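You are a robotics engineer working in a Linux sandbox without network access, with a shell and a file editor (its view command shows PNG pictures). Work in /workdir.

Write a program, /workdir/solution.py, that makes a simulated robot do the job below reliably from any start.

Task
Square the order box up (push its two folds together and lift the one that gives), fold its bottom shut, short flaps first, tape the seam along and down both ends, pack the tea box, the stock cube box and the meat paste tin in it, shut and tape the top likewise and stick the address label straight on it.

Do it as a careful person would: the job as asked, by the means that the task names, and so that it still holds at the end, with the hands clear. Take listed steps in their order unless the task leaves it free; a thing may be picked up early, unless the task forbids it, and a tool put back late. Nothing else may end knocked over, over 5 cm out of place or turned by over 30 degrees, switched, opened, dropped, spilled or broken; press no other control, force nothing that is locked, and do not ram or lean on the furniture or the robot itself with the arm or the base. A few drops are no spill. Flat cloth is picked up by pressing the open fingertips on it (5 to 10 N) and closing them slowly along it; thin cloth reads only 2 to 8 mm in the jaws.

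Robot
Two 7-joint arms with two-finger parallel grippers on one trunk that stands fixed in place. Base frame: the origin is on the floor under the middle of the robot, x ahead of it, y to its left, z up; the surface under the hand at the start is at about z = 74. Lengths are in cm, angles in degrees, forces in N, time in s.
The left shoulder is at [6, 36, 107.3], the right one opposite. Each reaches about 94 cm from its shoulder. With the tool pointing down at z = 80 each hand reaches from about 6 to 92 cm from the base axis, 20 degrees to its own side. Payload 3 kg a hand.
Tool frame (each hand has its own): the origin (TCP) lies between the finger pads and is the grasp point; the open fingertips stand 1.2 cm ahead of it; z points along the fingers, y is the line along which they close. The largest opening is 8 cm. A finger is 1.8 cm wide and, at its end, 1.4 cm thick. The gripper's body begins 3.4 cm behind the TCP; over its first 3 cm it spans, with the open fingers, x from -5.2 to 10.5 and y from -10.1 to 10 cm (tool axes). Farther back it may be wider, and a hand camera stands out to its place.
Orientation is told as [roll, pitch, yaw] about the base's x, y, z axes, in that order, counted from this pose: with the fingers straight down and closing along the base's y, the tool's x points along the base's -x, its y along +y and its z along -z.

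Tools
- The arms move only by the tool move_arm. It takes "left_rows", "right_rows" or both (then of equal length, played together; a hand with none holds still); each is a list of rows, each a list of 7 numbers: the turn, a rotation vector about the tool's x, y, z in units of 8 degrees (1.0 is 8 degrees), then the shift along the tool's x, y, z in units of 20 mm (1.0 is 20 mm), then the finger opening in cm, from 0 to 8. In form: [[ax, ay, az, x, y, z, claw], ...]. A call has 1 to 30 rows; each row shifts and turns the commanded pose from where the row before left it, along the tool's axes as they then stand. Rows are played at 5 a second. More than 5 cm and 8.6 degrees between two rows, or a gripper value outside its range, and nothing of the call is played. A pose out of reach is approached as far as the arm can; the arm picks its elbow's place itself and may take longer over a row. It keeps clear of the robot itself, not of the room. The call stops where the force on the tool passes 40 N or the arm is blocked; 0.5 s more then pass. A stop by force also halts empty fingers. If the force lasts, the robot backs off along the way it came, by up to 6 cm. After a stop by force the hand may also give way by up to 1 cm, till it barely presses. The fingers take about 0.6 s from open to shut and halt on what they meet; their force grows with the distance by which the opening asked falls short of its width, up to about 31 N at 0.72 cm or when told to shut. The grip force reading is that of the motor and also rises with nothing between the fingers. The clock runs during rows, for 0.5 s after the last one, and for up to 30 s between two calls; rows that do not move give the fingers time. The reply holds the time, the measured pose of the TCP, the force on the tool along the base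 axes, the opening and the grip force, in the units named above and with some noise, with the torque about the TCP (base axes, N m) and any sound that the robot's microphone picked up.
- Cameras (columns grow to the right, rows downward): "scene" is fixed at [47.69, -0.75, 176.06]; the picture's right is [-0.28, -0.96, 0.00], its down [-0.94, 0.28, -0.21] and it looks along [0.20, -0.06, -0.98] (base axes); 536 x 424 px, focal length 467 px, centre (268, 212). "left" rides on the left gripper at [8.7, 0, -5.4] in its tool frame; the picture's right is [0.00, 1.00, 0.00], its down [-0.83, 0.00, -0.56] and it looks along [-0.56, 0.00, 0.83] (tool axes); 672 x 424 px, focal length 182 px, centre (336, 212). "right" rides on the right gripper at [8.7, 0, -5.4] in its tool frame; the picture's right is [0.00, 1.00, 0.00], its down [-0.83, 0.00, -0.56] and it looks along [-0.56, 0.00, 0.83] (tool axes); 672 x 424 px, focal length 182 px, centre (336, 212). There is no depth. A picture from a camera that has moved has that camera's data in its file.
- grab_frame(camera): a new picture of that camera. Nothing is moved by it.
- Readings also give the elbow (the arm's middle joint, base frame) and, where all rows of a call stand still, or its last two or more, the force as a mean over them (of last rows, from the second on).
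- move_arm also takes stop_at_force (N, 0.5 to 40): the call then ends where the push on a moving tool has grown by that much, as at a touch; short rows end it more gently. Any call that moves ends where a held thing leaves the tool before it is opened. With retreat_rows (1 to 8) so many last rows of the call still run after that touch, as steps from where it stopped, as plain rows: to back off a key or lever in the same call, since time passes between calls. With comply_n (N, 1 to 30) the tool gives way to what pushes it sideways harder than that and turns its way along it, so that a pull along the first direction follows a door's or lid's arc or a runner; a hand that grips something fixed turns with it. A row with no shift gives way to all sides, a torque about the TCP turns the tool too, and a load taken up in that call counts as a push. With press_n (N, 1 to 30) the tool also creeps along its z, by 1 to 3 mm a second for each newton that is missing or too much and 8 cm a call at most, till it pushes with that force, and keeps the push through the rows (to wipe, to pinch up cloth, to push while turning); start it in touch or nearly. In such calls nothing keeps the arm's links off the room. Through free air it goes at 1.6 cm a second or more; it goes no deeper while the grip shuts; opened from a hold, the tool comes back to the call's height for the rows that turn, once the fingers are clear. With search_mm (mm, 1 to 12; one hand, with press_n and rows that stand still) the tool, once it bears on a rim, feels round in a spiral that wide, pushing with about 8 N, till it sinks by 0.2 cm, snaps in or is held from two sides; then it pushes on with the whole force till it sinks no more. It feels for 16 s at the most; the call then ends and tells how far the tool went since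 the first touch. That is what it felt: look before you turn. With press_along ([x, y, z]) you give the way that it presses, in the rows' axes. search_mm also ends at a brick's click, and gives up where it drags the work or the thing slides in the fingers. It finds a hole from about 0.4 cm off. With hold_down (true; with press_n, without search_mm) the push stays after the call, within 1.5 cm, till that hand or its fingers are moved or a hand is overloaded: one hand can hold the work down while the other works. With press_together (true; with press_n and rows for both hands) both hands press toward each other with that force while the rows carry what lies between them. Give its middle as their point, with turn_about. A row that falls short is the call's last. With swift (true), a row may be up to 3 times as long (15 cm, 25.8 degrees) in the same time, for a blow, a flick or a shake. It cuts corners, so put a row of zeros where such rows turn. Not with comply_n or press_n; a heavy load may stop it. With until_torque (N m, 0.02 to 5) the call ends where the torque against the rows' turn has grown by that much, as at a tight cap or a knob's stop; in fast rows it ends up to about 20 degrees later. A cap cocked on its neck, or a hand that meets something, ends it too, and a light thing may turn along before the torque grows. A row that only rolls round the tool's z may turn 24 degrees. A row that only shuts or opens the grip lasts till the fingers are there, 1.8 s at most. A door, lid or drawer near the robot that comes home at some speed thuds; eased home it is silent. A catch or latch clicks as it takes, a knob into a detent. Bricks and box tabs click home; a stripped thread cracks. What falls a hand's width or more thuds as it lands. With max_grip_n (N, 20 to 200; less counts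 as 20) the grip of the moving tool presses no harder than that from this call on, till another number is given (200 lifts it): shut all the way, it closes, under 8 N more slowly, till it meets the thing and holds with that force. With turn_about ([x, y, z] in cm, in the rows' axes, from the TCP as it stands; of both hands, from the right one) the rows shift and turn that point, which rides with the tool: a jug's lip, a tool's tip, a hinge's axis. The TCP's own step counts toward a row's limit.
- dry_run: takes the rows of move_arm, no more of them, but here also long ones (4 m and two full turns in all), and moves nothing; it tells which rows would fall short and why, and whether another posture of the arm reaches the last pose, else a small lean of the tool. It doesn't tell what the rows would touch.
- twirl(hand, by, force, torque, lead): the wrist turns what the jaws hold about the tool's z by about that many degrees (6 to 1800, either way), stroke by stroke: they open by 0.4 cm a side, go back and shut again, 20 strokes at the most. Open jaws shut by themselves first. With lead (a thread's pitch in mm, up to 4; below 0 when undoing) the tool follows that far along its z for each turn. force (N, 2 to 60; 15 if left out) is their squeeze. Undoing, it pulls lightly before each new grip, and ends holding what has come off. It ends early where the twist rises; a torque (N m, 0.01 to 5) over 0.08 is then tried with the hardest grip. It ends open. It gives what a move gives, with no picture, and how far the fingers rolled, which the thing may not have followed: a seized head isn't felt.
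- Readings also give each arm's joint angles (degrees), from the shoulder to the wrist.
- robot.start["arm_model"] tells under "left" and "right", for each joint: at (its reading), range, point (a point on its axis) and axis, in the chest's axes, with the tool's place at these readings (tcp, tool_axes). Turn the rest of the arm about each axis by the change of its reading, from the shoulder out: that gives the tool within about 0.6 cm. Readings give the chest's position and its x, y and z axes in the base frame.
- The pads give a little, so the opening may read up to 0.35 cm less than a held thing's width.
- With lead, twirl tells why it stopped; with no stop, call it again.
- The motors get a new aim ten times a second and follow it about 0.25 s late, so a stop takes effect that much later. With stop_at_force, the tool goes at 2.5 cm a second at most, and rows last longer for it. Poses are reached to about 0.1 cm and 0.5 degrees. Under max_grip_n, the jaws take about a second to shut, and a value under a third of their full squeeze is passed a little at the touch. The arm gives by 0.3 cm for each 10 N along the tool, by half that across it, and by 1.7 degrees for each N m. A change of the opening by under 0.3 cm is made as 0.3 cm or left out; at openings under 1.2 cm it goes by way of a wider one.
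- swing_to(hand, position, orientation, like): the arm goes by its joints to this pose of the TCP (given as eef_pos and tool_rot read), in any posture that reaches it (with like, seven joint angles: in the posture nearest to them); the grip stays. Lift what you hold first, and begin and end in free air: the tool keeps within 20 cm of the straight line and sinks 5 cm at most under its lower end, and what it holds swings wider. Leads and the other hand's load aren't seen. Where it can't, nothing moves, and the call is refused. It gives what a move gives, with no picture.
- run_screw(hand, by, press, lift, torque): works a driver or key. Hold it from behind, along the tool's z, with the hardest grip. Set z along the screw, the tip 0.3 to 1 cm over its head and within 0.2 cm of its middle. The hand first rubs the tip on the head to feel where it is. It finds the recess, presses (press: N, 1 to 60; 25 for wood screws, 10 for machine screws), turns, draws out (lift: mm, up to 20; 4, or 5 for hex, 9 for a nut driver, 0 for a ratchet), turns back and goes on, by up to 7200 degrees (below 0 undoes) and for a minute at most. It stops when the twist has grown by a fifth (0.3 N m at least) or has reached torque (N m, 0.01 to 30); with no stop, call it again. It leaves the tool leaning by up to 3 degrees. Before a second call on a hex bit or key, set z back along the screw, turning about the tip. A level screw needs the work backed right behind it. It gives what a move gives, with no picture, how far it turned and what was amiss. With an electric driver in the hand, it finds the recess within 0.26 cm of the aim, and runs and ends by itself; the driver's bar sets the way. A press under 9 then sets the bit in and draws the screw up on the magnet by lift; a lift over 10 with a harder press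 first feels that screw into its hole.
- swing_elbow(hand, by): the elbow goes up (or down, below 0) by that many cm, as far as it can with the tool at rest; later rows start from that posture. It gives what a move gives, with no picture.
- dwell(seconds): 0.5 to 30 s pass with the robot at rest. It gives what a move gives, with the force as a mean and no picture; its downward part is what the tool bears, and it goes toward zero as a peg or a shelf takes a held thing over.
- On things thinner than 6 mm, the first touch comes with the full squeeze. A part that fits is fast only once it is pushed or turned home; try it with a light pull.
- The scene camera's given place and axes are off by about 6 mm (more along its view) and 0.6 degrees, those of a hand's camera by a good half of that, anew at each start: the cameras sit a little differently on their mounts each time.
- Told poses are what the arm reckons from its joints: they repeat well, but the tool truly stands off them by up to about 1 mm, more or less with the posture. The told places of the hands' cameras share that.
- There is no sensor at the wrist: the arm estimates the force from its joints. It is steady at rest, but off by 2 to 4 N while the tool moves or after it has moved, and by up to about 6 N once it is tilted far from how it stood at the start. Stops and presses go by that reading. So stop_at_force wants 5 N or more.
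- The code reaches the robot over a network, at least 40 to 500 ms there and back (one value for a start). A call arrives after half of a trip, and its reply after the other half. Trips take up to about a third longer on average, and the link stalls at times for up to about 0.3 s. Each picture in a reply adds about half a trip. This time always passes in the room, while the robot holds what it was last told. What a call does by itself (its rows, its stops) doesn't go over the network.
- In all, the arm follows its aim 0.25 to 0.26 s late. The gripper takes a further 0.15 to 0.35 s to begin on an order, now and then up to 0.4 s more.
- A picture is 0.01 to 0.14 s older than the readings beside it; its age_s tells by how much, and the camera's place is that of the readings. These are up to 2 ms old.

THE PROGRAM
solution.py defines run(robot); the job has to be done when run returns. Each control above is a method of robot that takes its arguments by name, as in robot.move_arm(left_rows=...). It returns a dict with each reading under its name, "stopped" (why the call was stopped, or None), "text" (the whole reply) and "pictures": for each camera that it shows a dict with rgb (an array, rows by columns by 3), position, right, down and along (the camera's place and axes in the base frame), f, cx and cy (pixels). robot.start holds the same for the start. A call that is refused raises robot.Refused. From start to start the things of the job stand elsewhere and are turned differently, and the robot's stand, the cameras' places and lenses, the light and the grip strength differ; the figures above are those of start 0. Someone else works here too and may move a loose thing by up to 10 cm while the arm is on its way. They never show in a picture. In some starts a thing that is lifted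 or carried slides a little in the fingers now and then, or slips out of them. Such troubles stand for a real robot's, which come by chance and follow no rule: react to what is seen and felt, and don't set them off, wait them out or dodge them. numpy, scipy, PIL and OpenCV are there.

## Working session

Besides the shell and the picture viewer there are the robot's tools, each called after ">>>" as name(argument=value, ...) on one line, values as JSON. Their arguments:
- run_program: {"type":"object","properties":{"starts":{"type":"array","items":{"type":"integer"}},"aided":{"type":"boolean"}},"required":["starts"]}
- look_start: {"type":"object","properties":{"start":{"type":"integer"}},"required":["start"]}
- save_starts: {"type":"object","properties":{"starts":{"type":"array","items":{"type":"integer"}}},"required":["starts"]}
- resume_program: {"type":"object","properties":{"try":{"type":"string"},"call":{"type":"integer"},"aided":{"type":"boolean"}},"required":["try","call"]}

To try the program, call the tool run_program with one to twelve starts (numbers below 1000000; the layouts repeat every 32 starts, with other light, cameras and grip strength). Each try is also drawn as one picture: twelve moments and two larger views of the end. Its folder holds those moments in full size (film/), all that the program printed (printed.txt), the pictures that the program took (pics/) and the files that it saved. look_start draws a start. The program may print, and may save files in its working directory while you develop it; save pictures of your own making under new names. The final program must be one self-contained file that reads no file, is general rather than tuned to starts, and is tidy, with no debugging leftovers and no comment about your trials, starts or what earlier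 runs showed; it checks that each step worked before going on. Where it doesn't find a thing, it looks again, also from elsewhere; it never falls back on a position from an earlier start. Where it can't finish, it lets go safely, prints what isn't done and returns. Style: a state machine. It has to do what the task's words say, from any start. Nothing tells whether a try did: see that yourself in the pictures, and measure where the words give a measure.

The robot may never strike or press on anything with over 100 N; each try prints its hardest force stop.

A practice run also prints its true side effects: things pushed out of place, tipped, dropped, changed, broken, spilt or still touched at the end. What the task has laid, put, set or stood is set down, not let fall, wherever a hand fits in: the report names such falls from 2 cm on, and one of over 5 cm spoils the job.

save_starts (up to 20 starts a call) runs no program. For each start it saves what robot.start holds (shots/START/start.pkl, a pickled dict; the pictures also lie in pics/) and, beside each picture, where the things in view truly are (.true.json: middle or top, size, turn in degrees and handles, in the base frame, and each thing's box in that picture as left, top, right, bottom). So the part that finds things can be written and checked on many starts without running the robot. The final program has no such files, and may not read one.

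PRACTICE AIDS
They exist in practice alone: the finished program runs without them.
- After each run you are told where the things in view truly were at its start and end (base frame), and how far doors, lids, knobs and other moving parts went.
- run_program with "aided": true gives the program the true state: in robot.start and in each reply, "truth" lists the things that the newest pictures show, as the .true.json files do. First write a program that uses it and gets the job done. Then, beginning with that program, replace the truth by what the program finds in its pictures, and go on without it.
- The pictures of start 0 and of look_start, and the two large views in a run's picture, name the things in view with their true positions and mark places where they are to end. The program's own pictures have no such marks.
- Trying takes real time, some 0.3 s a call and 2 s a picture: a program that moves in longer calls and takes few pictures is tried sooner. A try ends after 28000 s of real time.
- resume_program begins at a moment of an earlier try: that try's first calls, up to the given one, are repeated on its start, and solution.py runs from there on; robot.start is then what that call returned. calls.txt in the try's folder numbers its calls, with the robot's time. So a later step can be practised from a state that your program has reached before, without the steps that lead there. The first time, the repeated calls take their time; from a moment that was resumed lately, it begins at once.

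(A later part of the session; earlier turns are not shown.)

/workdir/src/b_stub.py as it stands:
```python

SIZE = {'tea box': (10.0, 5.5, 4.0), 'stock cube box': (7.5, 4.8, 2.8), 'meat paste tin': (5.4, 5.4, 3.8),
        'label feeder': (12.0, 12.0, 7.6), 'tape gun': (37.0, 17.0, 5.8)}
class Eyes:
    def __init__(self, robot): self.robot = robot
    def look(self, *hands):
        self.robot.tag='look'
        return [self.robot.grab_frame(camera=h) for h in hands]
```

```bash
cd /workdir; sed -n '/SLIP/,$p' runs/087_start60/log.txt | grep -v " l\[" | cut -c1-190
```

```text
   SLIP p6 ('[-0.1,0.0,0.2]', np.float64(20.2)) [0.81] true [-0.0,0.0,0.2] 18.5
120 t201 r[82.2,-12.4,47.9] F[-3,-1,-4] w2.21 g21  
121 t205 r[67.2,10.8,36.1] F[-2,2,-3] w2.21 g21  
125 t217 r[82.0,-12.5,47.8] F[-3,2,-2] w2.21 g21  
126 t219 r[82.1,-12.6,34.2] F[-3,2,-1] w2.21 g21  
   SLIP p7 ('[-0.4,0.0,-0.1]', np.float64(0.2)) [0.8] true [-0.2,0.0,0.1] 0.1
136 t232 r[78.6,-11.5,30.7] F[-2,2,-1] w2.21 g21 L[-2,0,21]  
137 t237 r[76.3,-11.0,33.1] F[0,1,-4] w2.55 g21 L[-2,0,21]  heard: rip
138 t241 r[76.2,-10.9,36.7] F[-1,0,-3] w2.23 g21 L[-2,0,21]  heard: rip
139 t244 r[74.0,-10.4,39.0] F[-1,0,-3] w2.21 g21 L[-1,0,21]  
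140 t245 r[74.0,-10.4,38.7] F[-3,2,-2] w2.21 g21 L[-1,0,21]  
141 t246 r[74.0,-10.4,38.6] F[-3,0,-2] w2.21 g21 L[-1,0,21]  
142 t246 r[73.9,-10.4,38.4] F[-2,1,3] w2.21 g21 L[-1,0,21]  heard: rip
143 t247 r[74.0,-10.3,38.4] F[-3,0,4] w2.21 g21 L[-1,0,21]  
144 t248 r[74.0,-10.3,38.4] F[-3,0,6] w2.21 g21 L[-1,0,21]  
145 t250 r[68.5,-9.0,38.3] F[-1,0,5] w2.21 g21 L[-1,0,21]  heard: rip
   GUN (7.5, 1.05, 16) handle [5.4,0.1,0.1] centre [-3.9,1.7,0.1] model [-0.7,0.0,-0.1] 0.2 -14.0 90 [90.2,73.1,-12.9]
   HELD p9 gun mid [-3.9,1.7,0.1] ['[5.4,0.0,0.2]'] -14.0 90
156 t269 r[50.9,-4.9,38.2] F[-1,1,9] w2.21 g21 L[1,0,19]  heard: rip, rip, rip, rip, rip
   GUN (-10, 1.05, 18) handle [5.4,-0.1,0.1] centre [-3.9,1.7,0.1] model [-0.7,0.0,-0.1] 0.2 -14.0 90 [90.1,71.2,-13.4]
158 t272 r[34.6,-1.0,26.5] F[-1,0,4] w2.21 g22 L[1,0,19]  heard: rip
159 t275 r[32.8,-0.6,24.8] F[-4,1,-2] w2.21 g20 L[2,0,20]  
160 t277 r[32.8,-0.6,24.8] F[-5,2,-2] w2.21 g21 L[1,0,20]  heard: rip
161 t280 r[33.1,-0.9,19.8] F[-10,1,-1] w2.23 g21 L[2,1,20]  heard: rip
   GUN (np.float64(-13.54049757758177), -6.1, 78) handle [5.3,0.2,0.2] centre [-4.1,1.6,0.1] model [-0.7,0.0,-0.1] 0.2 -14.0 90 [90.0,12.6,-13.4]
163 t283 r[39.3,-2.4,27.8] F[-3,1,-2] w2.25 g21 L[1,1,21]  
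   GUN (np.float64(-13.54049757758177), -6.1, 46) handle [5.4,0.2,0.2] centre [-4.0,1.5,0.0] model [-0.7,0.0,-0.1] 0.2 -15.0 89 [90.0,43.3,-13.1]
165 t284 r[40.7,-2.6,28.6] F[-4,1,-3] w2.25 g21 L[1,1,20]  
   GUN (np.float64(-13.54049757758177), -6.1, 41) handle [5.4,0.2,0.2] centre [-4.0,1.6,0.1] model [-0.7,0.0,-0.1] 0.2 -15.0 89 [89.6,48.7,-13.7]
167 t285 r[41.5,-2.7,29.3] F[-10,4,0] w2.28 g21 L[1,1,20]  
   GUN (np.float64(-13.54049757758177), -6.1, 37) handle [5.4,0.3,0.2] centre [-4.0,1.5,0.1] model [-0.7,0.0,-0.1] 0.2 -15.0 89 [89.4,53.5,-13.5]
169 t286 r[42.6,-3.0,29.9] F[-12,2,3] w2.30 g21 L[1,0,20]  
   GUN (np.float64(-13.54049757758177), -6.1, 33) handle [5.4,0.3,0.2] centre [-4.0,1.5,0.0] model [-0.7,0.0,-0.1] 0.2 -16.0 89 [89.7,57.4,-13.0]
171 t287 r[37.9,-2.0,29.7] F[-2,1,-4] w2.30 g21 L[1,1,20]  
   GUN (np.float64(-18.540497577581768), -6.1, 33) handle [5.4,0.4,0.2] centre [-4.1,1.5,0.0] model [-0.7,0.0,-0.1] 0.2 -16.0 89 [89.5,56.7,-13.7]
173 t291 r[39.5,-27.0,37.2] F[-2,1,-4] w2.21 g22 L[1,0,20]  heard: snap
   HELD p17 gun done [-4.0,1.7,0.0] ['[5.3,0.0,0.2]'] -22.0 89
175 t298 r[68.1,-57.5,21.9] F[0,1,-5] w2.21 g21 L[2,0,19]  
176 t299 r[68.8,-59.7,21.1] F[2,1,-5] w2.21 g21 L[2,0,19]  
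177 t302 r[68.7,-59.6,4.4] F[1,-1,-2] w2.21 g21 L[2,1,19]  
178 t304 r[68.8,-59.6,3.2] F[-1,0,-2] w2.21 g21 L[1,1,1] TOUCH 
179 t305 r[68.8,-59.6,3.2] F[0,0,0] w4.99 L[1,2,0]  
180 t307 r[68.8,-59.6,24.0] F[1,1,-1] w4.99 L[0,2,3]  
== inspect_tape call 181 t308
183 swing left [5, -24, 22, 139, 0, 46, 27]
   things tea[1.0,0.65]err[0.1,0.1,0.0] stock[0.56,0.79]err[-0.1,-0.3,-2.3] meat[0.95,1.0]err[0.2,-0.3,-0.0] tape[0.99,0.98]err[0.0,0.2,0.0] label[1.0,0.56]err[0.0,0.7,89.5]
   BOX p18 shut -> shut[63.0,-7.9,-13.1] [0.83,0.74][0.73,0.82] err[0.3,0.1,-1.4] bbf90 fbf90 lbf91 lw88 rbf95 ([60.7, -16.4, 87.6], -12.0, 90)
   TAPE p20 True
== turn_upright call 190 t321
END bbf90 fbf90 lbf91 lw88 rbf95 ([60.7, -16.4, 87.6], -12.0, 90)
```

```bash
cd /workdir; ls; ls src; wc -l src/*.py; cat src/mk.py 2>/dev/null || cat mk.py
```

```text
c_job_old.py
cal.py
cal2.py
chk.py
chk2.py
col.py
crop.py
data.py
e.py
e0.py
e_square.py
ed.py
edges.json
ev.py
ev1.py
ev2.py
ev3.py
ev4.py
ev5.py
eve.py
evt.py
goods.py
inhand.py
k1.py
k2.py
k3.py
k4.py
k5.py
k6.py
k7.py
k8.py
kin.py
lay.py
lib0.py
lib1.py
mk.py
mont.py
pics
pl.sh
pos.py
rect.py
runs
rv.py
shots
solution.py
src
st1.py
start0
t1.py
t2.py
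tab.py
tab2.py
tgun.py
v
vis.py
wall.py
zoom.py
a_base.py
b_stub.py
b_vision.py
c_job.py
d_dev.py
  267 src/a_base.py
    8 src/b_stub.py
  365 src/b_vision.py
  990 src/c_job.py
  164 src/d_dev.py
 1794 total
import sys,argparse,base64,glob,os
p=argparse.ArgumentParser(); p.add_argument('-r',nargs=2); p.add_argument('--stop',default=''); p.add_argument('--final',action='store_true'); p.add_argument('--see',action='store_true'); p.add_argument('--go',action='store_true'); p.add_argument('-j',action='store_true'); p.add_argument('-e')
a=p.parse_args(); S='/workdir/src/'
vis='b_vision.py' if os.path.exists(S+'b_vision.py') else 'b_stub.py'
s=''.join(open(S+f).read() for f in ('a_base.py',vis,'c_job.py'))
if not a.final:
    R=''
    if a.r:
        d="/workdir/runs/"+a.r[0]; R=base64.b64encode(open(f'{d}/state_{a.r[1]}.pkl','rb').read()).decode(); print(d,a.r[1])
    s+=f"\nRESUME={R!r}; STOP={a.stop.split(',')!r}; TRUE={not a.see}; HALT={not a.go}; JOINTS={a.j}\n"+open(S+'d_dev.py').read()
    if a.e: s+=open(a.e).read()
open('/workdir/solution.py','w').write(s); compile(s,'solution.py','exec')
```

```bash
cd /workdir/src; cat a_base.py
```

```text
"""Erect, fill, tape and label the order box with two arms.

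The job is a state machine (class Job). Each state looks with the hand cameras,
acts, checks the result and names the next state.

A pose is a pair (position, axes): the TCP in the base frame and a matrix whose
columns are the tool's x, y and z. Lengths are in cm, angles in degrees.
"""
from collections import Counter
from dataclasses import dataclass, replace
from functools import partial
from itertools import combinations, islice, product, takewhile

import cv2
import numpy as np
from numpy.lib.stride_tricks import sliding_window_view
from scipy.ndimage import map_coordinates
from scipy.optimize import least_squares
from scipy.spatial.transform import Rotation

X, Y, Z = np.eye(3)
TABLE = 74.0
SIDE = {'left': 1, 'right': -1}
SHOULDER = {hand: np.array([6.0, 36.0 * side, 107.3]) for hand, side in SIDE.items()}
TOOL_DOWN = np.diag([-1.0, 1.0, -1.0])
PLAIN_POSTURE = [0, -22, 10, 138, 0, 45, 15]

# The order box.
LENGTH, WIDTH, WALL, FLAP, BOARD = 24.0, 17.0, 10.1, 8.5, 0.35
HALF_LENGTH, HALF_WIDTH = LENGTH / 2 + BOARD, WIDTH / 2 + BOARD
TUBE = WALL + 2 * FLAP

# The tape gun: its roller in the tool frame of the hand that holds it.
ROLLER, ROLLER_RADIUS = np.array([-17.25, -3.3, 0.0]), 1.25
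HANDLE_WIDTH, HANDLE_HEIGHT = 2.2, 2.9
TAIL = 6.1  # how far down each end of the box the roller goes
PLATE_OVERHANG = 2.4  # when the gun lies on its other side, its plate covers that much more of the handle


class Setback(Exception):
    """A step has not worked. The job goes on from the state back_to, or else tries the same one again."""

    def __init__(self, trouble, back_to=None):
        super().__init__(trouble)
        self.back_to = back_to


def check(condition, trouble, back_to=None):
    if not condition:
        raise Setback(trouble, back_to)


# ---------------------------------------------------------------- geometry

def sind(angle):
    return np.sin(np.radians(angle))


def cosd(angle):
    return np.cos(np.radians(angle))


def unit(vector):
    return np.asarray(vector, float) / np.linalg.norm(vector)


def heading(angle):
    return np.array([cosd(angle), sind(angle), 0.0])


def bearing(vector):
    return np.degrees(np.arctan2(vector[1], vector[0]))


def wrap(angle, period=360):
    return (angle + period / 2) % period - period / 2


def rot(axis, angle):
    return Rotation.from_rotvec(unit(axis) * np.radians(angle)).as_matrix()


def axes(z, x):
    """Tool axes with the fingers along z and the camera's side toward x."""
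    z = unit(z)
    x = unit(x - z * (x @ z))
    return np.column_stack([x, np.cross(z, x), z])


def placing(tool_point, point, tool_axes):
    """The pose that brings a point of the tool to a point of the room."""
    return point - tool_axes @ np.asarray(tool_point, float), tool_axes


def shifted(pose, shift):
    return pose[0] + shift, pose[1]


def turn_between(start, end):
    return Rotation.from_matrix(start.T @ end).as_rotvec()


@dataclass
class Spot:
    """A place on the table with a direction."""
    x: float
    y: float
    yaw: float
    fallen: bool = False  # what is there lies on another side than it should

    @property
    def centre(self):
        return np.array([self.x, self.y, TABLE])

    @property
    def along(self):
        return heading(self.yaw)

    @property
    def across(self):
        return heading(self.yaw + 90)

    def point(self, along=0.0, across=0.0, up=0.0):
        return self.centre + along * self.along + across * self.across + up * Z

    def moved(self, along=0.0, across=0.0):
        return Spot(*self.point(along, across)[:2], self.yaw)

    def toward(self, other, share):
        return Spot(*np.array([1 - share, share]) @ [(spot.x, spot.y, spot.yaw) for spot in (self, other)])

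    def distance(self, other):
        return np.hypot(self.x - other.x, self.y - other.y)


# ------------------------------------------------------------------ motion

class Arms:
    """Turns paths of poses into rows and keeps the latest readings."""

    def __init__(self, robot):
        self.robot = robot
        self.reading = robot.start
        self.claw = {hand: 8.0 for hand in SIDE}
        self.aim = {hand: self.pose(hand) for hand in SIDE}
        self.heard = ''

    def pose(self, hand):
        turn = Rotation.from_euler('xyz', self.reading[hand + '_tool_rot'], degrees=True)
        return np.array(self.reading[hand + '_eef_pos'], float), turn.as_matrix() @ TOOL_DOWN

    def point(self, hand, tool_point):
        position, tool_axes = self.pose(hand)
        return position + tool_axes @ tool_point

    def force(self, hand):
        return np.array(self.reading[hand + '_wrist_force'], float)

    def squeeze(self, leftward):
        """How hard the two hands push toward each other."""
        return (self.force('left') - self.force('right')) @ leftward / 2

    def width(self, hand):
        return self.reading[hand + '_width']

    def grip_force(self, hand):
        return self.reading[hand + '_grasp_force']

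    def sync(self, *hands):
        for hand in hands:
            self.aim[hand] = self.pose(hand)

    def rows(self, hand, poses):
        rows, (position, tool_axes) = [], self.aim[hand]
        for next_position, next_axes in poses:
            turn = np.degrees(turn_between(tool_axes, next_axes)) / 8
            shift = tool_axes.T @ (next_position - position) / 2
            rows.append([*turn.tolist(), *shift.tolist(), float(self.claw[hand])])
            position, tool_axes = next_position, next_axes
        return rows

    def subdivide(self, path, step, turn, pivot):
        """One pose a row for each hand. The tool's point pivot goes in straight lines."""
        fine = {hand: [] for hand in path[0]}
        last = self.aim
        for poses in path:
            starts = {hand: last[hand][0] + last[hand][1] @ pivot for hand in fine}
            shifts = {hand: poses[hand][0] + poses[hand][1] @ pivot - starts[hand] for hand in fine}
            turns = {hand: turn_between(last[hand][1], poses[hand][1]) for hand in fine}
            count = int(np.ceil(max(max(np.linalg.norm(shifts[hand]) / step,
                                        np.degrees(np.linalg.norm(turns[hand])) / turn, 0.5)
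                                    for hand in fine) - 1e-6))
            for hand, k in product(fine, np.arange(1, count + 1) / count):
                tool_axes = last[hand][1] @ Rotation.from_rotvec(k * turns[hand]).as_matrix()
                fine[hand].append(placing(pivot, starts[hand] + k * shifts[hand], tool_axes))
            last = poses
        return fine

    def move(self, path, step=4.5, turn=8.0, claw=None, pivot=np.zeros(3), **options):
        """Play a list of {hand: pose}, at most step cm and turn degrees a row. False if stopped."""
        fine = self.subdivide(path, step, turn, pivot)
        if claw is not None:
            self.claw.update(dict.fromkeys(fine, claw))
        self.heard = ''
        for first in range(0, len(next(iter(fine.values()))), 30):
            part = {hand: poses[first:first + 30] for hand, poses in fine.items()}
            rows = {hand + '_rows': self.rows(hand, poses) for hand, poses in part.items()}
            self.reading = self.robot.move_arm(**rows, **options)
            self.heard += ' '.join(line for line in self.reading['text'].splitlines() if line.startswith('heard'))
            self.aim = {**self.aim, **{hand: poses[-1] for hand, poses in part.items()}}
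            short = any(np.linalg.norm(self.pose(hand)[0] - self.aim[hand][0]) > 2.0 for hand in part)
            if self.reading['stopped'] or short:
                self.sync(*part)
                return False
        return True

    def go(self, hand, *poses, **options):
        return self.move([{hand: pose} for pose in poses], **options)

    def shift(self, shifts, **options):
        return self.move([{hand: shifted(self.aim[hand], by) for hand, by in shifts.items()}], **options)

    def travel(self, path, **options):
        """A move through free air, which has to arrive."""
        self.sync(*path[0])
        check(self.move(path, **options), self.reading['stopped'] or 'an arm did not reach its place')
        if any(self.lags(hand) for hand in path[0]):
            self.sync(*path[0])
            self.move(path[-1:])

    def lags(self, hand):
        (position, tool_axes), aim = self.pose(hand), self.aim[hand]
        return np.linalg.norm(position - aim[0]) > 0.25 or np.linalg.norm(turn_between(tool_axes, aim[1])) > 0.015

    def swing(self, hand, pose):
        """Go to a pose by the joints, into the plain posture."""
        turn = Rotation.from_matrix(pose[1] @ TOOL_DOWN).as_euler('xyz', degrees=True)
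        self.reading = self.robot.swing_to(hand=hand, position=pose[0].tolist(), orientation=turn.tolist(),
                                           like=PLAIN_POSTURE)
        self.sync(hand)

    def cruise(self, path, **options):
        """A move high above the work. An arm that has wound itself up on the way swings on to the last pose."""
        self.sync(*path[0])
        self.move(path, **options)
        check(not self.reading['stopped'], self.reading['stopped'])
        for hand, pose in path[-1].items():
            wound = np.abs(self.reading[hand + '_joint angles'][0:5:2]).max() > 75
            if wound or np.linalg.norm(self.pose(hand)[0] - pose[0]) > 2:
                self.swing(hand, pose)

    def raise_elbow(self, hand):
        """Stand the forearm up over the wrist, where it keeps off what is beside the hand."""
        self.reading = self.robot.swing_elbow(hand=hand, by=20)

    def grip(self, hand, opening, **options):
        self.go(hand, self.aim[hand], self.aim[hand], claw=opening, **options)
        return self.width(hand)

    def bear_down(self, hand, force, unloaded):
        """From a touch, or nearly, press down until the hand bears that force more than unloaded. False if it never does."""
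        for _ in range(7):
            missing = force - (self.force(hand) - unloaded)[2]
            if missing < 2:
                return True
            self.shift({hand: -min(missing / 40, 0.3) * Z})
        return False
```

```bash
cd /workdir/src; cat b_vision.py
```

```text
# ------------------------------------------------------------------ models
# A model is a list of convex faces in the frame of its Spot: along, across, up.

def rectangle(length, width, along=0.0, across=0.0):
    return np.array([(1, 1), (-1, 1), (-1, -1), (1, -1)]) * (length / 2, width / 2) + (along, across)


def circle(radius, along=0.0, across=0.0):
    return np.array([(along + radius * cosd(a), across + radius * sind(a)) for a in range(0, 360, 18)])


def sheet(outline, height):
    return np.column_stack([outline, np.full(len(outline), height)])


def prism(outline, low, high):
    bottom, top = sheet(outline, low), sheet(outline, high)
    return [top] + [np.array([bottom[k - 1], bottom[k], top[k], top[k - 1]]) for k in range(len(top))]


def section(shear):
    """The corners of the box, seen along its tube."""
    signs = rectangle(2, 2)
    return signs @ [[LENGTH / 2 + BOARD * sind(shear), 0], [HALF_WIDTH * cosd(shear), WIDTH / 2 * sind(shear) + BOARD]]


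def flaps(rim, angles, outward=Z):
    """The flaps on a rim, counted left, near, right, far. At 0 they go on from the walls, at 90 they are shut."""
    faces = []
    for start, end, angle in zip(rim, np.roll(rim, -1, axis=0), angles):
        edge = unit(end - start)
        hinge = np.array([start + 0.5 * edge, end - 0.5 * edge]) + BOARD * sind(angle) * outward
        faces.append(np.vstack([hinge, hinge[::-1] + FLAP * (outward * cosd(angle) + np.cross(Z, edge) * sind(angle))]))
    return faces


def lying_tube(shear):
    corners = section(shear)
    faces = prism(corners, -WALL / 2, WALL / 2)[1:]
    for end in (-1, 1):
        faces += flaps(sheet(corners, end * WALL / 2), np.zeros(4), end * Z)
    return [face[:, (2, 0, 1)] * (1, -1, 1) + corners[0, 1] * Z for face in faces]


def standing_box(deck, shear, *flap_angles):
    faces = prism(section(shear), 0, deck - BOARD)
    return faces + flaps(faces[0], flap_angles)


FLAP_ANGLES = {'open': (0, 0, 0, 0), 'short flaps shut': (0, 90, 0, 90), 'long flaps ajar': (45, 90, 45, 90),
               'shut': (90, 90, 90, 90)}

GOODS = {'tea box': (10.0, 5.5, 4.0), 'stock cube box': (7.5, 4.8, 2.8), 'meat paste tin': (5.4, 5.4, 3.8)}

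HANDLE = prism(rectangle(12.8, 2.0, -5.55), 1.6, 4.3)

# For each thing on the table: its colour, the parts that have that colour and the ways it is turned at first.
# The gun's Spot is where the jaws take it.
LOOKS = {
    'tea box': ('green', prism(rectangle(10.0, 5.5), 0, 4.0), range(0, 180, 20)),
    'stock cube box': ('orange', prism(rectangle(7.5, 4.8), 0, 2.8), range(0, 180, 20)),
    'meat paste tin': ('gold', [sheet(circle(2.7), 3.8)], [0]),
    'tape gun': ('red', HANDLE + [sheet(circle(3.6, 6.85, 2.75), 5.4)], range(-48, 49, 8)),
    'label feeder': ('dark', prism(rectangle(11.0, 12.0), 0, 7.3), range(-36, 37, 18)),
}
# The same for things that have fallen on another side, with all the ways they can be turned.
FALLEN_LOOKS = {
    'tea box': ('green', prism(rectangle(10.0, 4.0), 0, 5.5), range(0, 180, 20)),
    'stock cube box': ('orange', prism(rectangle(7.5, 2.8), 0, 4.8), range(0, 180, 20)),
    'tape gun': ('red', prism(rectangle(11.6, 2.0, -6.15), 1.6, 4.3) + [sheet(circle(3.6, 6.85, -2.75)[12:19], 5.2)],
                 range(-144, 216, 8)),
}
LABEL_PAPER = [sheet(rectangle(9.8, 7.6, -0.8), 0)]
FEEDER_HEIGHT = 7.5

# The room that each takes up, in blocks of length, width, height, along and across.
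BLOCKS = {
    **{name: [(*size, 0, 0)] for name, size in GOODS.items()},
    'tape gun': [(13, 2.4, 4.4, -5.5, 0), (10.6, 10.6, 5.8, 6.9, 2.7), (10, 6, 5.6, 14, -1.5)],
    'label feeder': [(11.2, 12, 7.7, 0, 0), (3.2, 7.8, 7.7, -7, 0)],
}


# ------------------------------------------------------------------ vision

def ramp(value, zero, one):
    return np.clip((value - zero) / (one - zero), 0, 1)


class View:
    """The part of a hand camera's picture that is clear of the fingers."""

    ROWS = 262
    # Hue, its tolerance, and the strengths at which a colour begins and is full.
    HUES = {'card': (55, 25, 0.06, 0.3), 'orange': (55, 20, 0.3, 0.55), 'gold': (85, 15, 0.08, 0.25),
            'green': (160, 25, 0.06, 0.25), 'red': (4, 18, 0.25, 0.6)}

    def __init__(self, hand, picture):
        self.hand = hand
        self.told = np.array(picture['position']), np.column_stack([picture[key] for key in ('right', 'down', 'along')])
        self.position, self.axes = self.told
        self.focal, self.centre = picture['f'], np.array([picture['cx'], picture['cy']]) - 0.5
        rgb = np.asarray(picture['rgb'], np.uint8)
        self.grey = cv2.cvtColor(rgb[:self.ROWS], cv2.COLOR_RGB2GRAY)
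        # Colours are taken relative to the grey things in view, starting from the gripper's body.
        logs = np.log(cv2.GaussianBlur(rgb.astype(np.float32), (0, 0), 0.8) + 6)
        chroma, light = -np.diff(logs, axis=2), logs.mean(axis=2)
        neutral = np.linalg.norm(chroma - np.median(chroma[-30:], axis=(0, 1)), axis=2) < 0.1
        chroma = (chroma - np.median(chroma[neutral], axis=0))[:self.ROWS]
        self.light = (light - np.median(light[neutral]))[:self.ROWS]
        self.hue = np.degrees(np.arctan2(chroma[..., 1], chroma[..., 0]))
        self.strength = np.linalg.norm(chroma, axis=2)
        self.maps = {}

    def correct(self, error):
        """Allow for the camera's seat on its mount: a shift and a turn in its own axes."""
        position, camera_axes = self.told
        self.position = position + camera_axes @ error[:3]
        self.axes = camera_axes @ Rotation.from_rotvec(error[3:], degrees=True).as_matrix()
        return self

    def project(self, points):
        local = (points - self.position) @ self.axes
        return self.centre + self.focal * local[..., :2] / np.maximum(local[..., 2:], 0.5)

    def colour_map(self, colour):
        """From 0 to 1, how much each pixel has that colour. Print is filled in."""
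        if colour not in self.maps:
            if colour in self.HUES:
                hue, tolerance, faint, full = self.HUES[colour]
                share = ramp(np.abs(wrap(self.hue - hue)), tolerance + 8, tolerance) * ramp(self.strength, faint, full)
            else:
                share = ramp(self.strength, 0.28, 0.16) * ramp(self.light, *{'dark': (-0.3, -0.6), 'white': (-0.1, 0.25)}[colour])
            size = 3 if colour in ('card', 'red', 'dark') else 7
            self.maps[colour] = cv2.morphologyEx(share.astype(np.float32), cv2.MORPH_CLOSE, np.ones((size, size)))
        return self.maps[colour]

    @staticmethod
    def sample(image, pixels, outside=0.0):
        return map_coordinates(image, [pixels[..., 1], pixels[..., 0]], order=1, cval=outside, output=float)

    def share(self, colour, points):
        return self.sample(self.colour_map(colour), self.project(points))

    def outline(self, faces, points, tangents):
        """Which points on the edges lie on the outline of the faces, and its outward normals there."""
        silhouette = np.zeros(np.add(self.grey.shape, 400), np.uint8)
        for face in faces:
            corners = np.clip(self.project(face) + 200, -9000, 9000)
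            cv2.fillConvexPoly(silhouette, np.round(corners * 8).astype(np.int32), 1, shift=3)
        pixels = self.project(points)
        normals = (self.project(points + 0.05 * tangents) - pixels) @ [[0, 1], [-1, 0]]
        normals /= np.linalg.norm(normals, axis=1, keepdims=True) + 1e-9
        behind, ahead = (self.sample(silhouette, pixels + 200 + side * 2 * normals) for side in (-1, 1))
        chosen = np.flatnonzero(np.abs(behind - ahead) > 0.9)
        return chosen, pixels[chosen], (normals * np.sign(behind - ahead)[:, None])[chosen]

    def edges(self, colour, pixels, normals, reach):
        """How far along each normal the colour ends; nan where it does not."""
        steps = np.arange(-reach - 2.5, reach + 2.51, 0.25)
        profiles = self.sample(self.colour_map(colour), pixels[:, None] + steps[:, None] * normals[:, None], np.nan)
        weights = np.sin(np.linspace(0, 2 * np.pi, 21))
        drops = np.nan_to_num(sliding_window_view(profiles, 21, axis=1) @ weights / weights[:10].sum())
        offsets = steps[10:-10]
        best = np.argmax(drops - 0.15 * np.abs(offsets) / reach, axis=1)
        return np.where(drops.max(axis=1, initial=0) > 0.3, offsets[best], np.nan)

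    def features(self):
        """Rays in the camera's axes to the picture's key points, and their descriptors."""
        points, descriptors = cv2.SIFT_create(contrastThreshold=0.02, enable_precise_upscale=True).detectAndCompute(self.grey, None)
        rays = sheet((np.array([point.pt for point in points]) - self.centre) / self.focal, 1)
        return (rays / np.linalg.norm(rays, axis=1, keepdims=True),
                np.sqrt(descriptors / descriptors.sum(axis=1, keepdims=True)))


def ray_gaps(first, second, first_rays, second_rays):
    """By what angle, in radians, rays from two views miss each other."""
    base = unit(second.position - first.position)
    first_rays, second_rays = first_rays @ first.axes.T, second_rays @ second.axes.T
    first_normals, second_normals = np.cross(base, first_rays), np.cross(base, second_rays)
    return ((first_normals * second_rays).sum(axis=-1)
            / np.sqrt((first_normals ** 2).sum(axis=-1) + (second_normals ** 2).sum(axis=-1)))


def search(views, colour, faces, spots, height):
    """The likeliest of the spots, best first: the model has its colour there and its surroundings have not."""
    inside = np.vstack([face.mean(axis=0) + 0.8 * (np.vstack([face, (face + np.roll(face, 1, axis=0)) / 2]) - face.mean(axis=0))
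                        for face in faces] + [face.mean(axis=0) for face in faces])
    low, high = inside.min(axis=0), inside.max(axis=0)
    ring = sheet((low + high)[:2] / 2 + circle(1.0) * (0.7 * (high - low)[:2] + 2), (low + high)[2] / 2)
    merits = []
    for part in np.array_split(spots, len(spots) // 1500 + 1):
        turns = Rotation.from_euler('z', part[:, 2:], degrees=True).as_matrix()
        points = np.vstack([inside, ring]) @ turns.transpose(0, 2, 1) + sheet(part[:, :2], TABLE + height)[:, None]
        shares = sum(view.share(colour, points) for view in views)
        merits.extend(shares[:, :len(inside)].mean(axis=1) - 0.6 * shares[:, len(inside):].mean(axis=1))
    merits = np.array(merits)
    while merits.max() > 0.15:
        best = spots[np.argmax(merits)]
        merits[np.linalg.norm((spots - best) * (1, 1, 0.03), axis=1) < 4] = 0
        yield best


def fit(views, colour, model, guess, height):
    """Move x, y, yaw and the model's own angles until its outline lies on the colour's edges.

    Returns them with the share of the outline that does, in each view.
    """
    def placed(values):
        turn = rot(Z, values[2])
        return [face @ turn.T + (values[0], values[1], TABLE + height) for face in model(*values[3:])]

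    def sides(values):
        faces = placed(values)
        starts = np.vstack(faces)
        return starts, np.vstack([np.roll(face, -1, axis=0) for face in faces]) - starts

    def edge_points(values):
        starts, spans = sides(values)
        return starts[owners] + fractions[:, None] * spans[owners]

    def misses(values):
        points = edge_points(values)
        return np.concatenate([((view.project(points[chosen]) - targets) * normals).sum(axis=1)
                               for view, chosen, targets, normals in matches] + [(values - guess)[2:] / 15])

    values = guess = np.array(guess, float)
    counts = np.ceil(np.linalg.norm(sides(values)[1], axis=1) / 0.9).astype(int)
    owners = np.repeat(np.arange(len(counts)), counts)
    fractions = np.concatenate([(np.arange(count) + 0.5) / count for count in counts])
    for reach in (14, 9, 6, 4, 3, 2):
        matches, support = [], []
        for view in views:
            chosen, pixels, normals = view.outline(placed(values), edge_points(values), sides(values)[1][owners])
            offsets = view.edges(colour, pixels, normals, reach)
            seen = np.isfinite(offsets)
            matches.append((view, chosen[seen], (pixels + offsets[:, None] * normals)[seen], normals[seen]))
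            in_picture = np.isfinite(view.sample(view.light, pixels, np.nan))
            support.append(np.sum(np.abs(offsets[seen]) < reach) / max(in_picture.sum(), len(chosen) / 2, 1))
        values = least_squares(misses, values, bounds=(guess - 20, guess + 20), loss='cauchy', f_scale=reach / 3, max_nfev=8).x
    return values, np.array(support)


def locate(views, colour, model, spots, angles=(), height=0.0, tries=8):
    """The best fit from among the spots, and its support in each view."""
    fits = [((0, 0, 0), np.zeros(len(views)))]
    for spot in islice(search(views, colour, model(*angles), spots, height), tries):
        fits.append(fit(views, colour, model, [*spot, *angles], height))
        if fits[-1][1].mean() > 0.8:
            break
    values, support = max(fits, key=lambda found: found[1].max() + found[1].mean())
    return Spot(*values[:3]), support


def grid(xs, ys, yaws):
    return np.array(list(product(xs, ys, yaws)), float)


def around(spot, span, turn):
    offsets = np.arange(-span, span + 0.1, 1.5)
    return grid(spot.x + offsets, spot.y + offsets, spot.yaw + np.arange(-turn, turn + 1, 10))


def see_box(views, shapes, yaw, deck):
    """Which of the shapes the box has and where it is, or None. The first shape has the benefit of the doubt."""
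    models = {'flat': (partial(lying_tube, 2), ()), 'lying': (lying_tube, (63,)),
              **{shape: (partial(standing_box, deck), (90, *angles)) for shape, angles in FLAP_ANGLES.items()}}
    spots = grid(np.arange(48, 87, 2), np.arange(-40, 21, 2), yaw + np.arange(-25, 26, 10))
    fits = {shape: locate(views, 'card', models[shape][0], spots, models[shape][1], tries=2) for shape in shapes}
    shape = max(fits, key=lambda shape: fits[shape][1].mean() + 0.08 * (shape == shapes[0]))
    spot, support = fits[shape]
    return (shape, replace(spot, yaw=wrap(spot.yaw + 35, 180) - 35)) if support.mean() > 0.55 else None


def see_thing(views, name, height=0.0, near=None, sure=0.68, anyhow=False):
    """Where the thing is, or None. With anyhow it may have fallen, else it lies as it did."""
    def attempt(fallen):
        colour, faces, yaws = (FALLEN_LOOKS if fallen else LOOKS)[name]
        if anyhow:
            yaws = FALLEN_LOOKS[name][2]
        elif near and name == 'tape gun':
            yaws = near.yaw + np.array(yaws)
        places = around(near, 12, 0) if near else grid(np.arange(42, 93, 1.5), np.arange(-76, 53, 1.5), [0])
        spots = np.vstack([places * (1, 1, 0) + (0, 0, yaw) for yaw in yaws])
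        spot, support = locate(views, colour, lambda: faces, spots, height=height, tries=8 if near else 20)
        return replace(spot, fallen=fallen), support.max()

    anyhow = anyhow and name in FALLEN_LOOKS
    spot, support = max(map(attempt, (False, True) if anyhow else (bool(near and near.fallen),)),
                        key=lambda found: found[1] - 0.05 * found[0].fallen)
    return spot if support > sure else None


def see_gun_slip(views, pose):
    """How the gun has shifted and turned in the jaws of the hand at that pose, in its tool frame, or None."""
    # It can only move in the plane of the pads, so that plane takes the table's place.
    plane = pose[1][:, (0, 2, 1)] * (-1, 1, 1)
    for view in views:
        view.position, view.axes = (view.position - pose[0]) @ plane + TABLE * Z, plane.T @ view.axes
    handle = [(face - HANDLE_HEIGHT * Z)[:, (0, 2, 1)] * (1, -1, 1) for face in HANDLE]
    spot, support = locate(views, 'red', lambda: handle, grid((-1, 0, 1), (-1, 0, 1), range(-20, 25, 4)))
    return (np.array([-spot.x, 0, spot.y]), rot(Y, spot.yaw)) if support.max() > 0.5 else None


def see_label(views, near, height):
    spot, support = locate(views, 'white', lambda: LABEL_PAPER, around(near, 7.5, 30), height=height)
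    return spot if support.max() > 0.7 else None


def see_tape(views, box, deck):
    """Whether tape covers both sides of the seam and runs down the near end."""
    def covered(points, beside):
        def strength(view, across):
            return view.sample(view.strength, view.project(points + across * box.across), np.nan)
        return max(np.mean(np.minimum(strength(view, -0.6), strength(view, 0.6))
                           > np.fmin(strength(view, -beside), strength(view, beside)) + 0.08) for view in views)
    return (covered(np.array([box.point(along, 0, deck) for along in range(-11, 12)]), 6) > 0.85
            and covered(np.array([box.point(-HALF_LENGTH, 0, deck - down) for down in (1, 1.5, 2, 2.5, 3)]), 6) > 0.7)


def see_table_edge(views):
    """The x of the table's near edge: there the light changes all along a line, in every view."""
    xs = np.arange(30, 66, 0.25)
    points = grid(xs, np.arange(-50, 41, 2), [TABLE])
    steps = [np.abs(view.sample(view.light, view.project(points + 0.4 * X), np.nan)
                    - view.sample(view.light, view.project(points - 0.4 * X), np.nan)) for view in views]
    mean = np.nansum(steps, axis=0) / np.maximum(np.isfinite(steps).sum(axis=0), 3)
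    return xs[np.median(mean.reshape(len(xs), -1), axis=1).argmax()]


class Cameras:
    """The two hand cameras."""

    def __init__(self, robot):
        self.robot = robot
        self.errors = {hand: np.zeros(6) for hand in SIDE}

    def look(self, *hands):
        return [View(hand, self.robot.grab_frame(camera=hand)['pictures'][hand]).correct(self.errors[hand])
                for hand in hands]

    def calibrate(self, views):
        """Find how the cameras sit on their mounts, from points that several views share."""
        matches = []
        for (first, (rays, looks)), (second, (other_rays, other_looks)) in combinations(
                [(view, view.features()) for view in views], 2):
            likeness = looks @ other_looks.T * (np.abs(ray_gaps(first, second, rays[:, None], other_rays)) < 0.03)
            partners = likeness.argmax(axis=1)
            second_best, best = np.sort(likeness, axis=1)[:, -2:].T
            sure = ((likeness.argmax(axis=0)[partners] == np.arange(len(rays)))
                    & (best > 0.88) & (1 - best < 0.55 * (1 - second_best)))
            matches.append((first, second, rays[sure], other_rays[partners[sure]]))

        def misses(errors):
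            self.errors = dict(zip(SIDE, errors.reshape(2, 6)))
            for view in views:
                view.correct(self.errors[view.hand])
            return np.concatenate([views[0].focal * ray_gaps(*match) for match in matches] + [0.6 * errors])

        errors = np.zeros(12)
        for scale in (2, 0.8, 0.3):
            errors = least_squares(misses, errors, loss='cauchy', f_scale=scale).x
        misses(errors)
```

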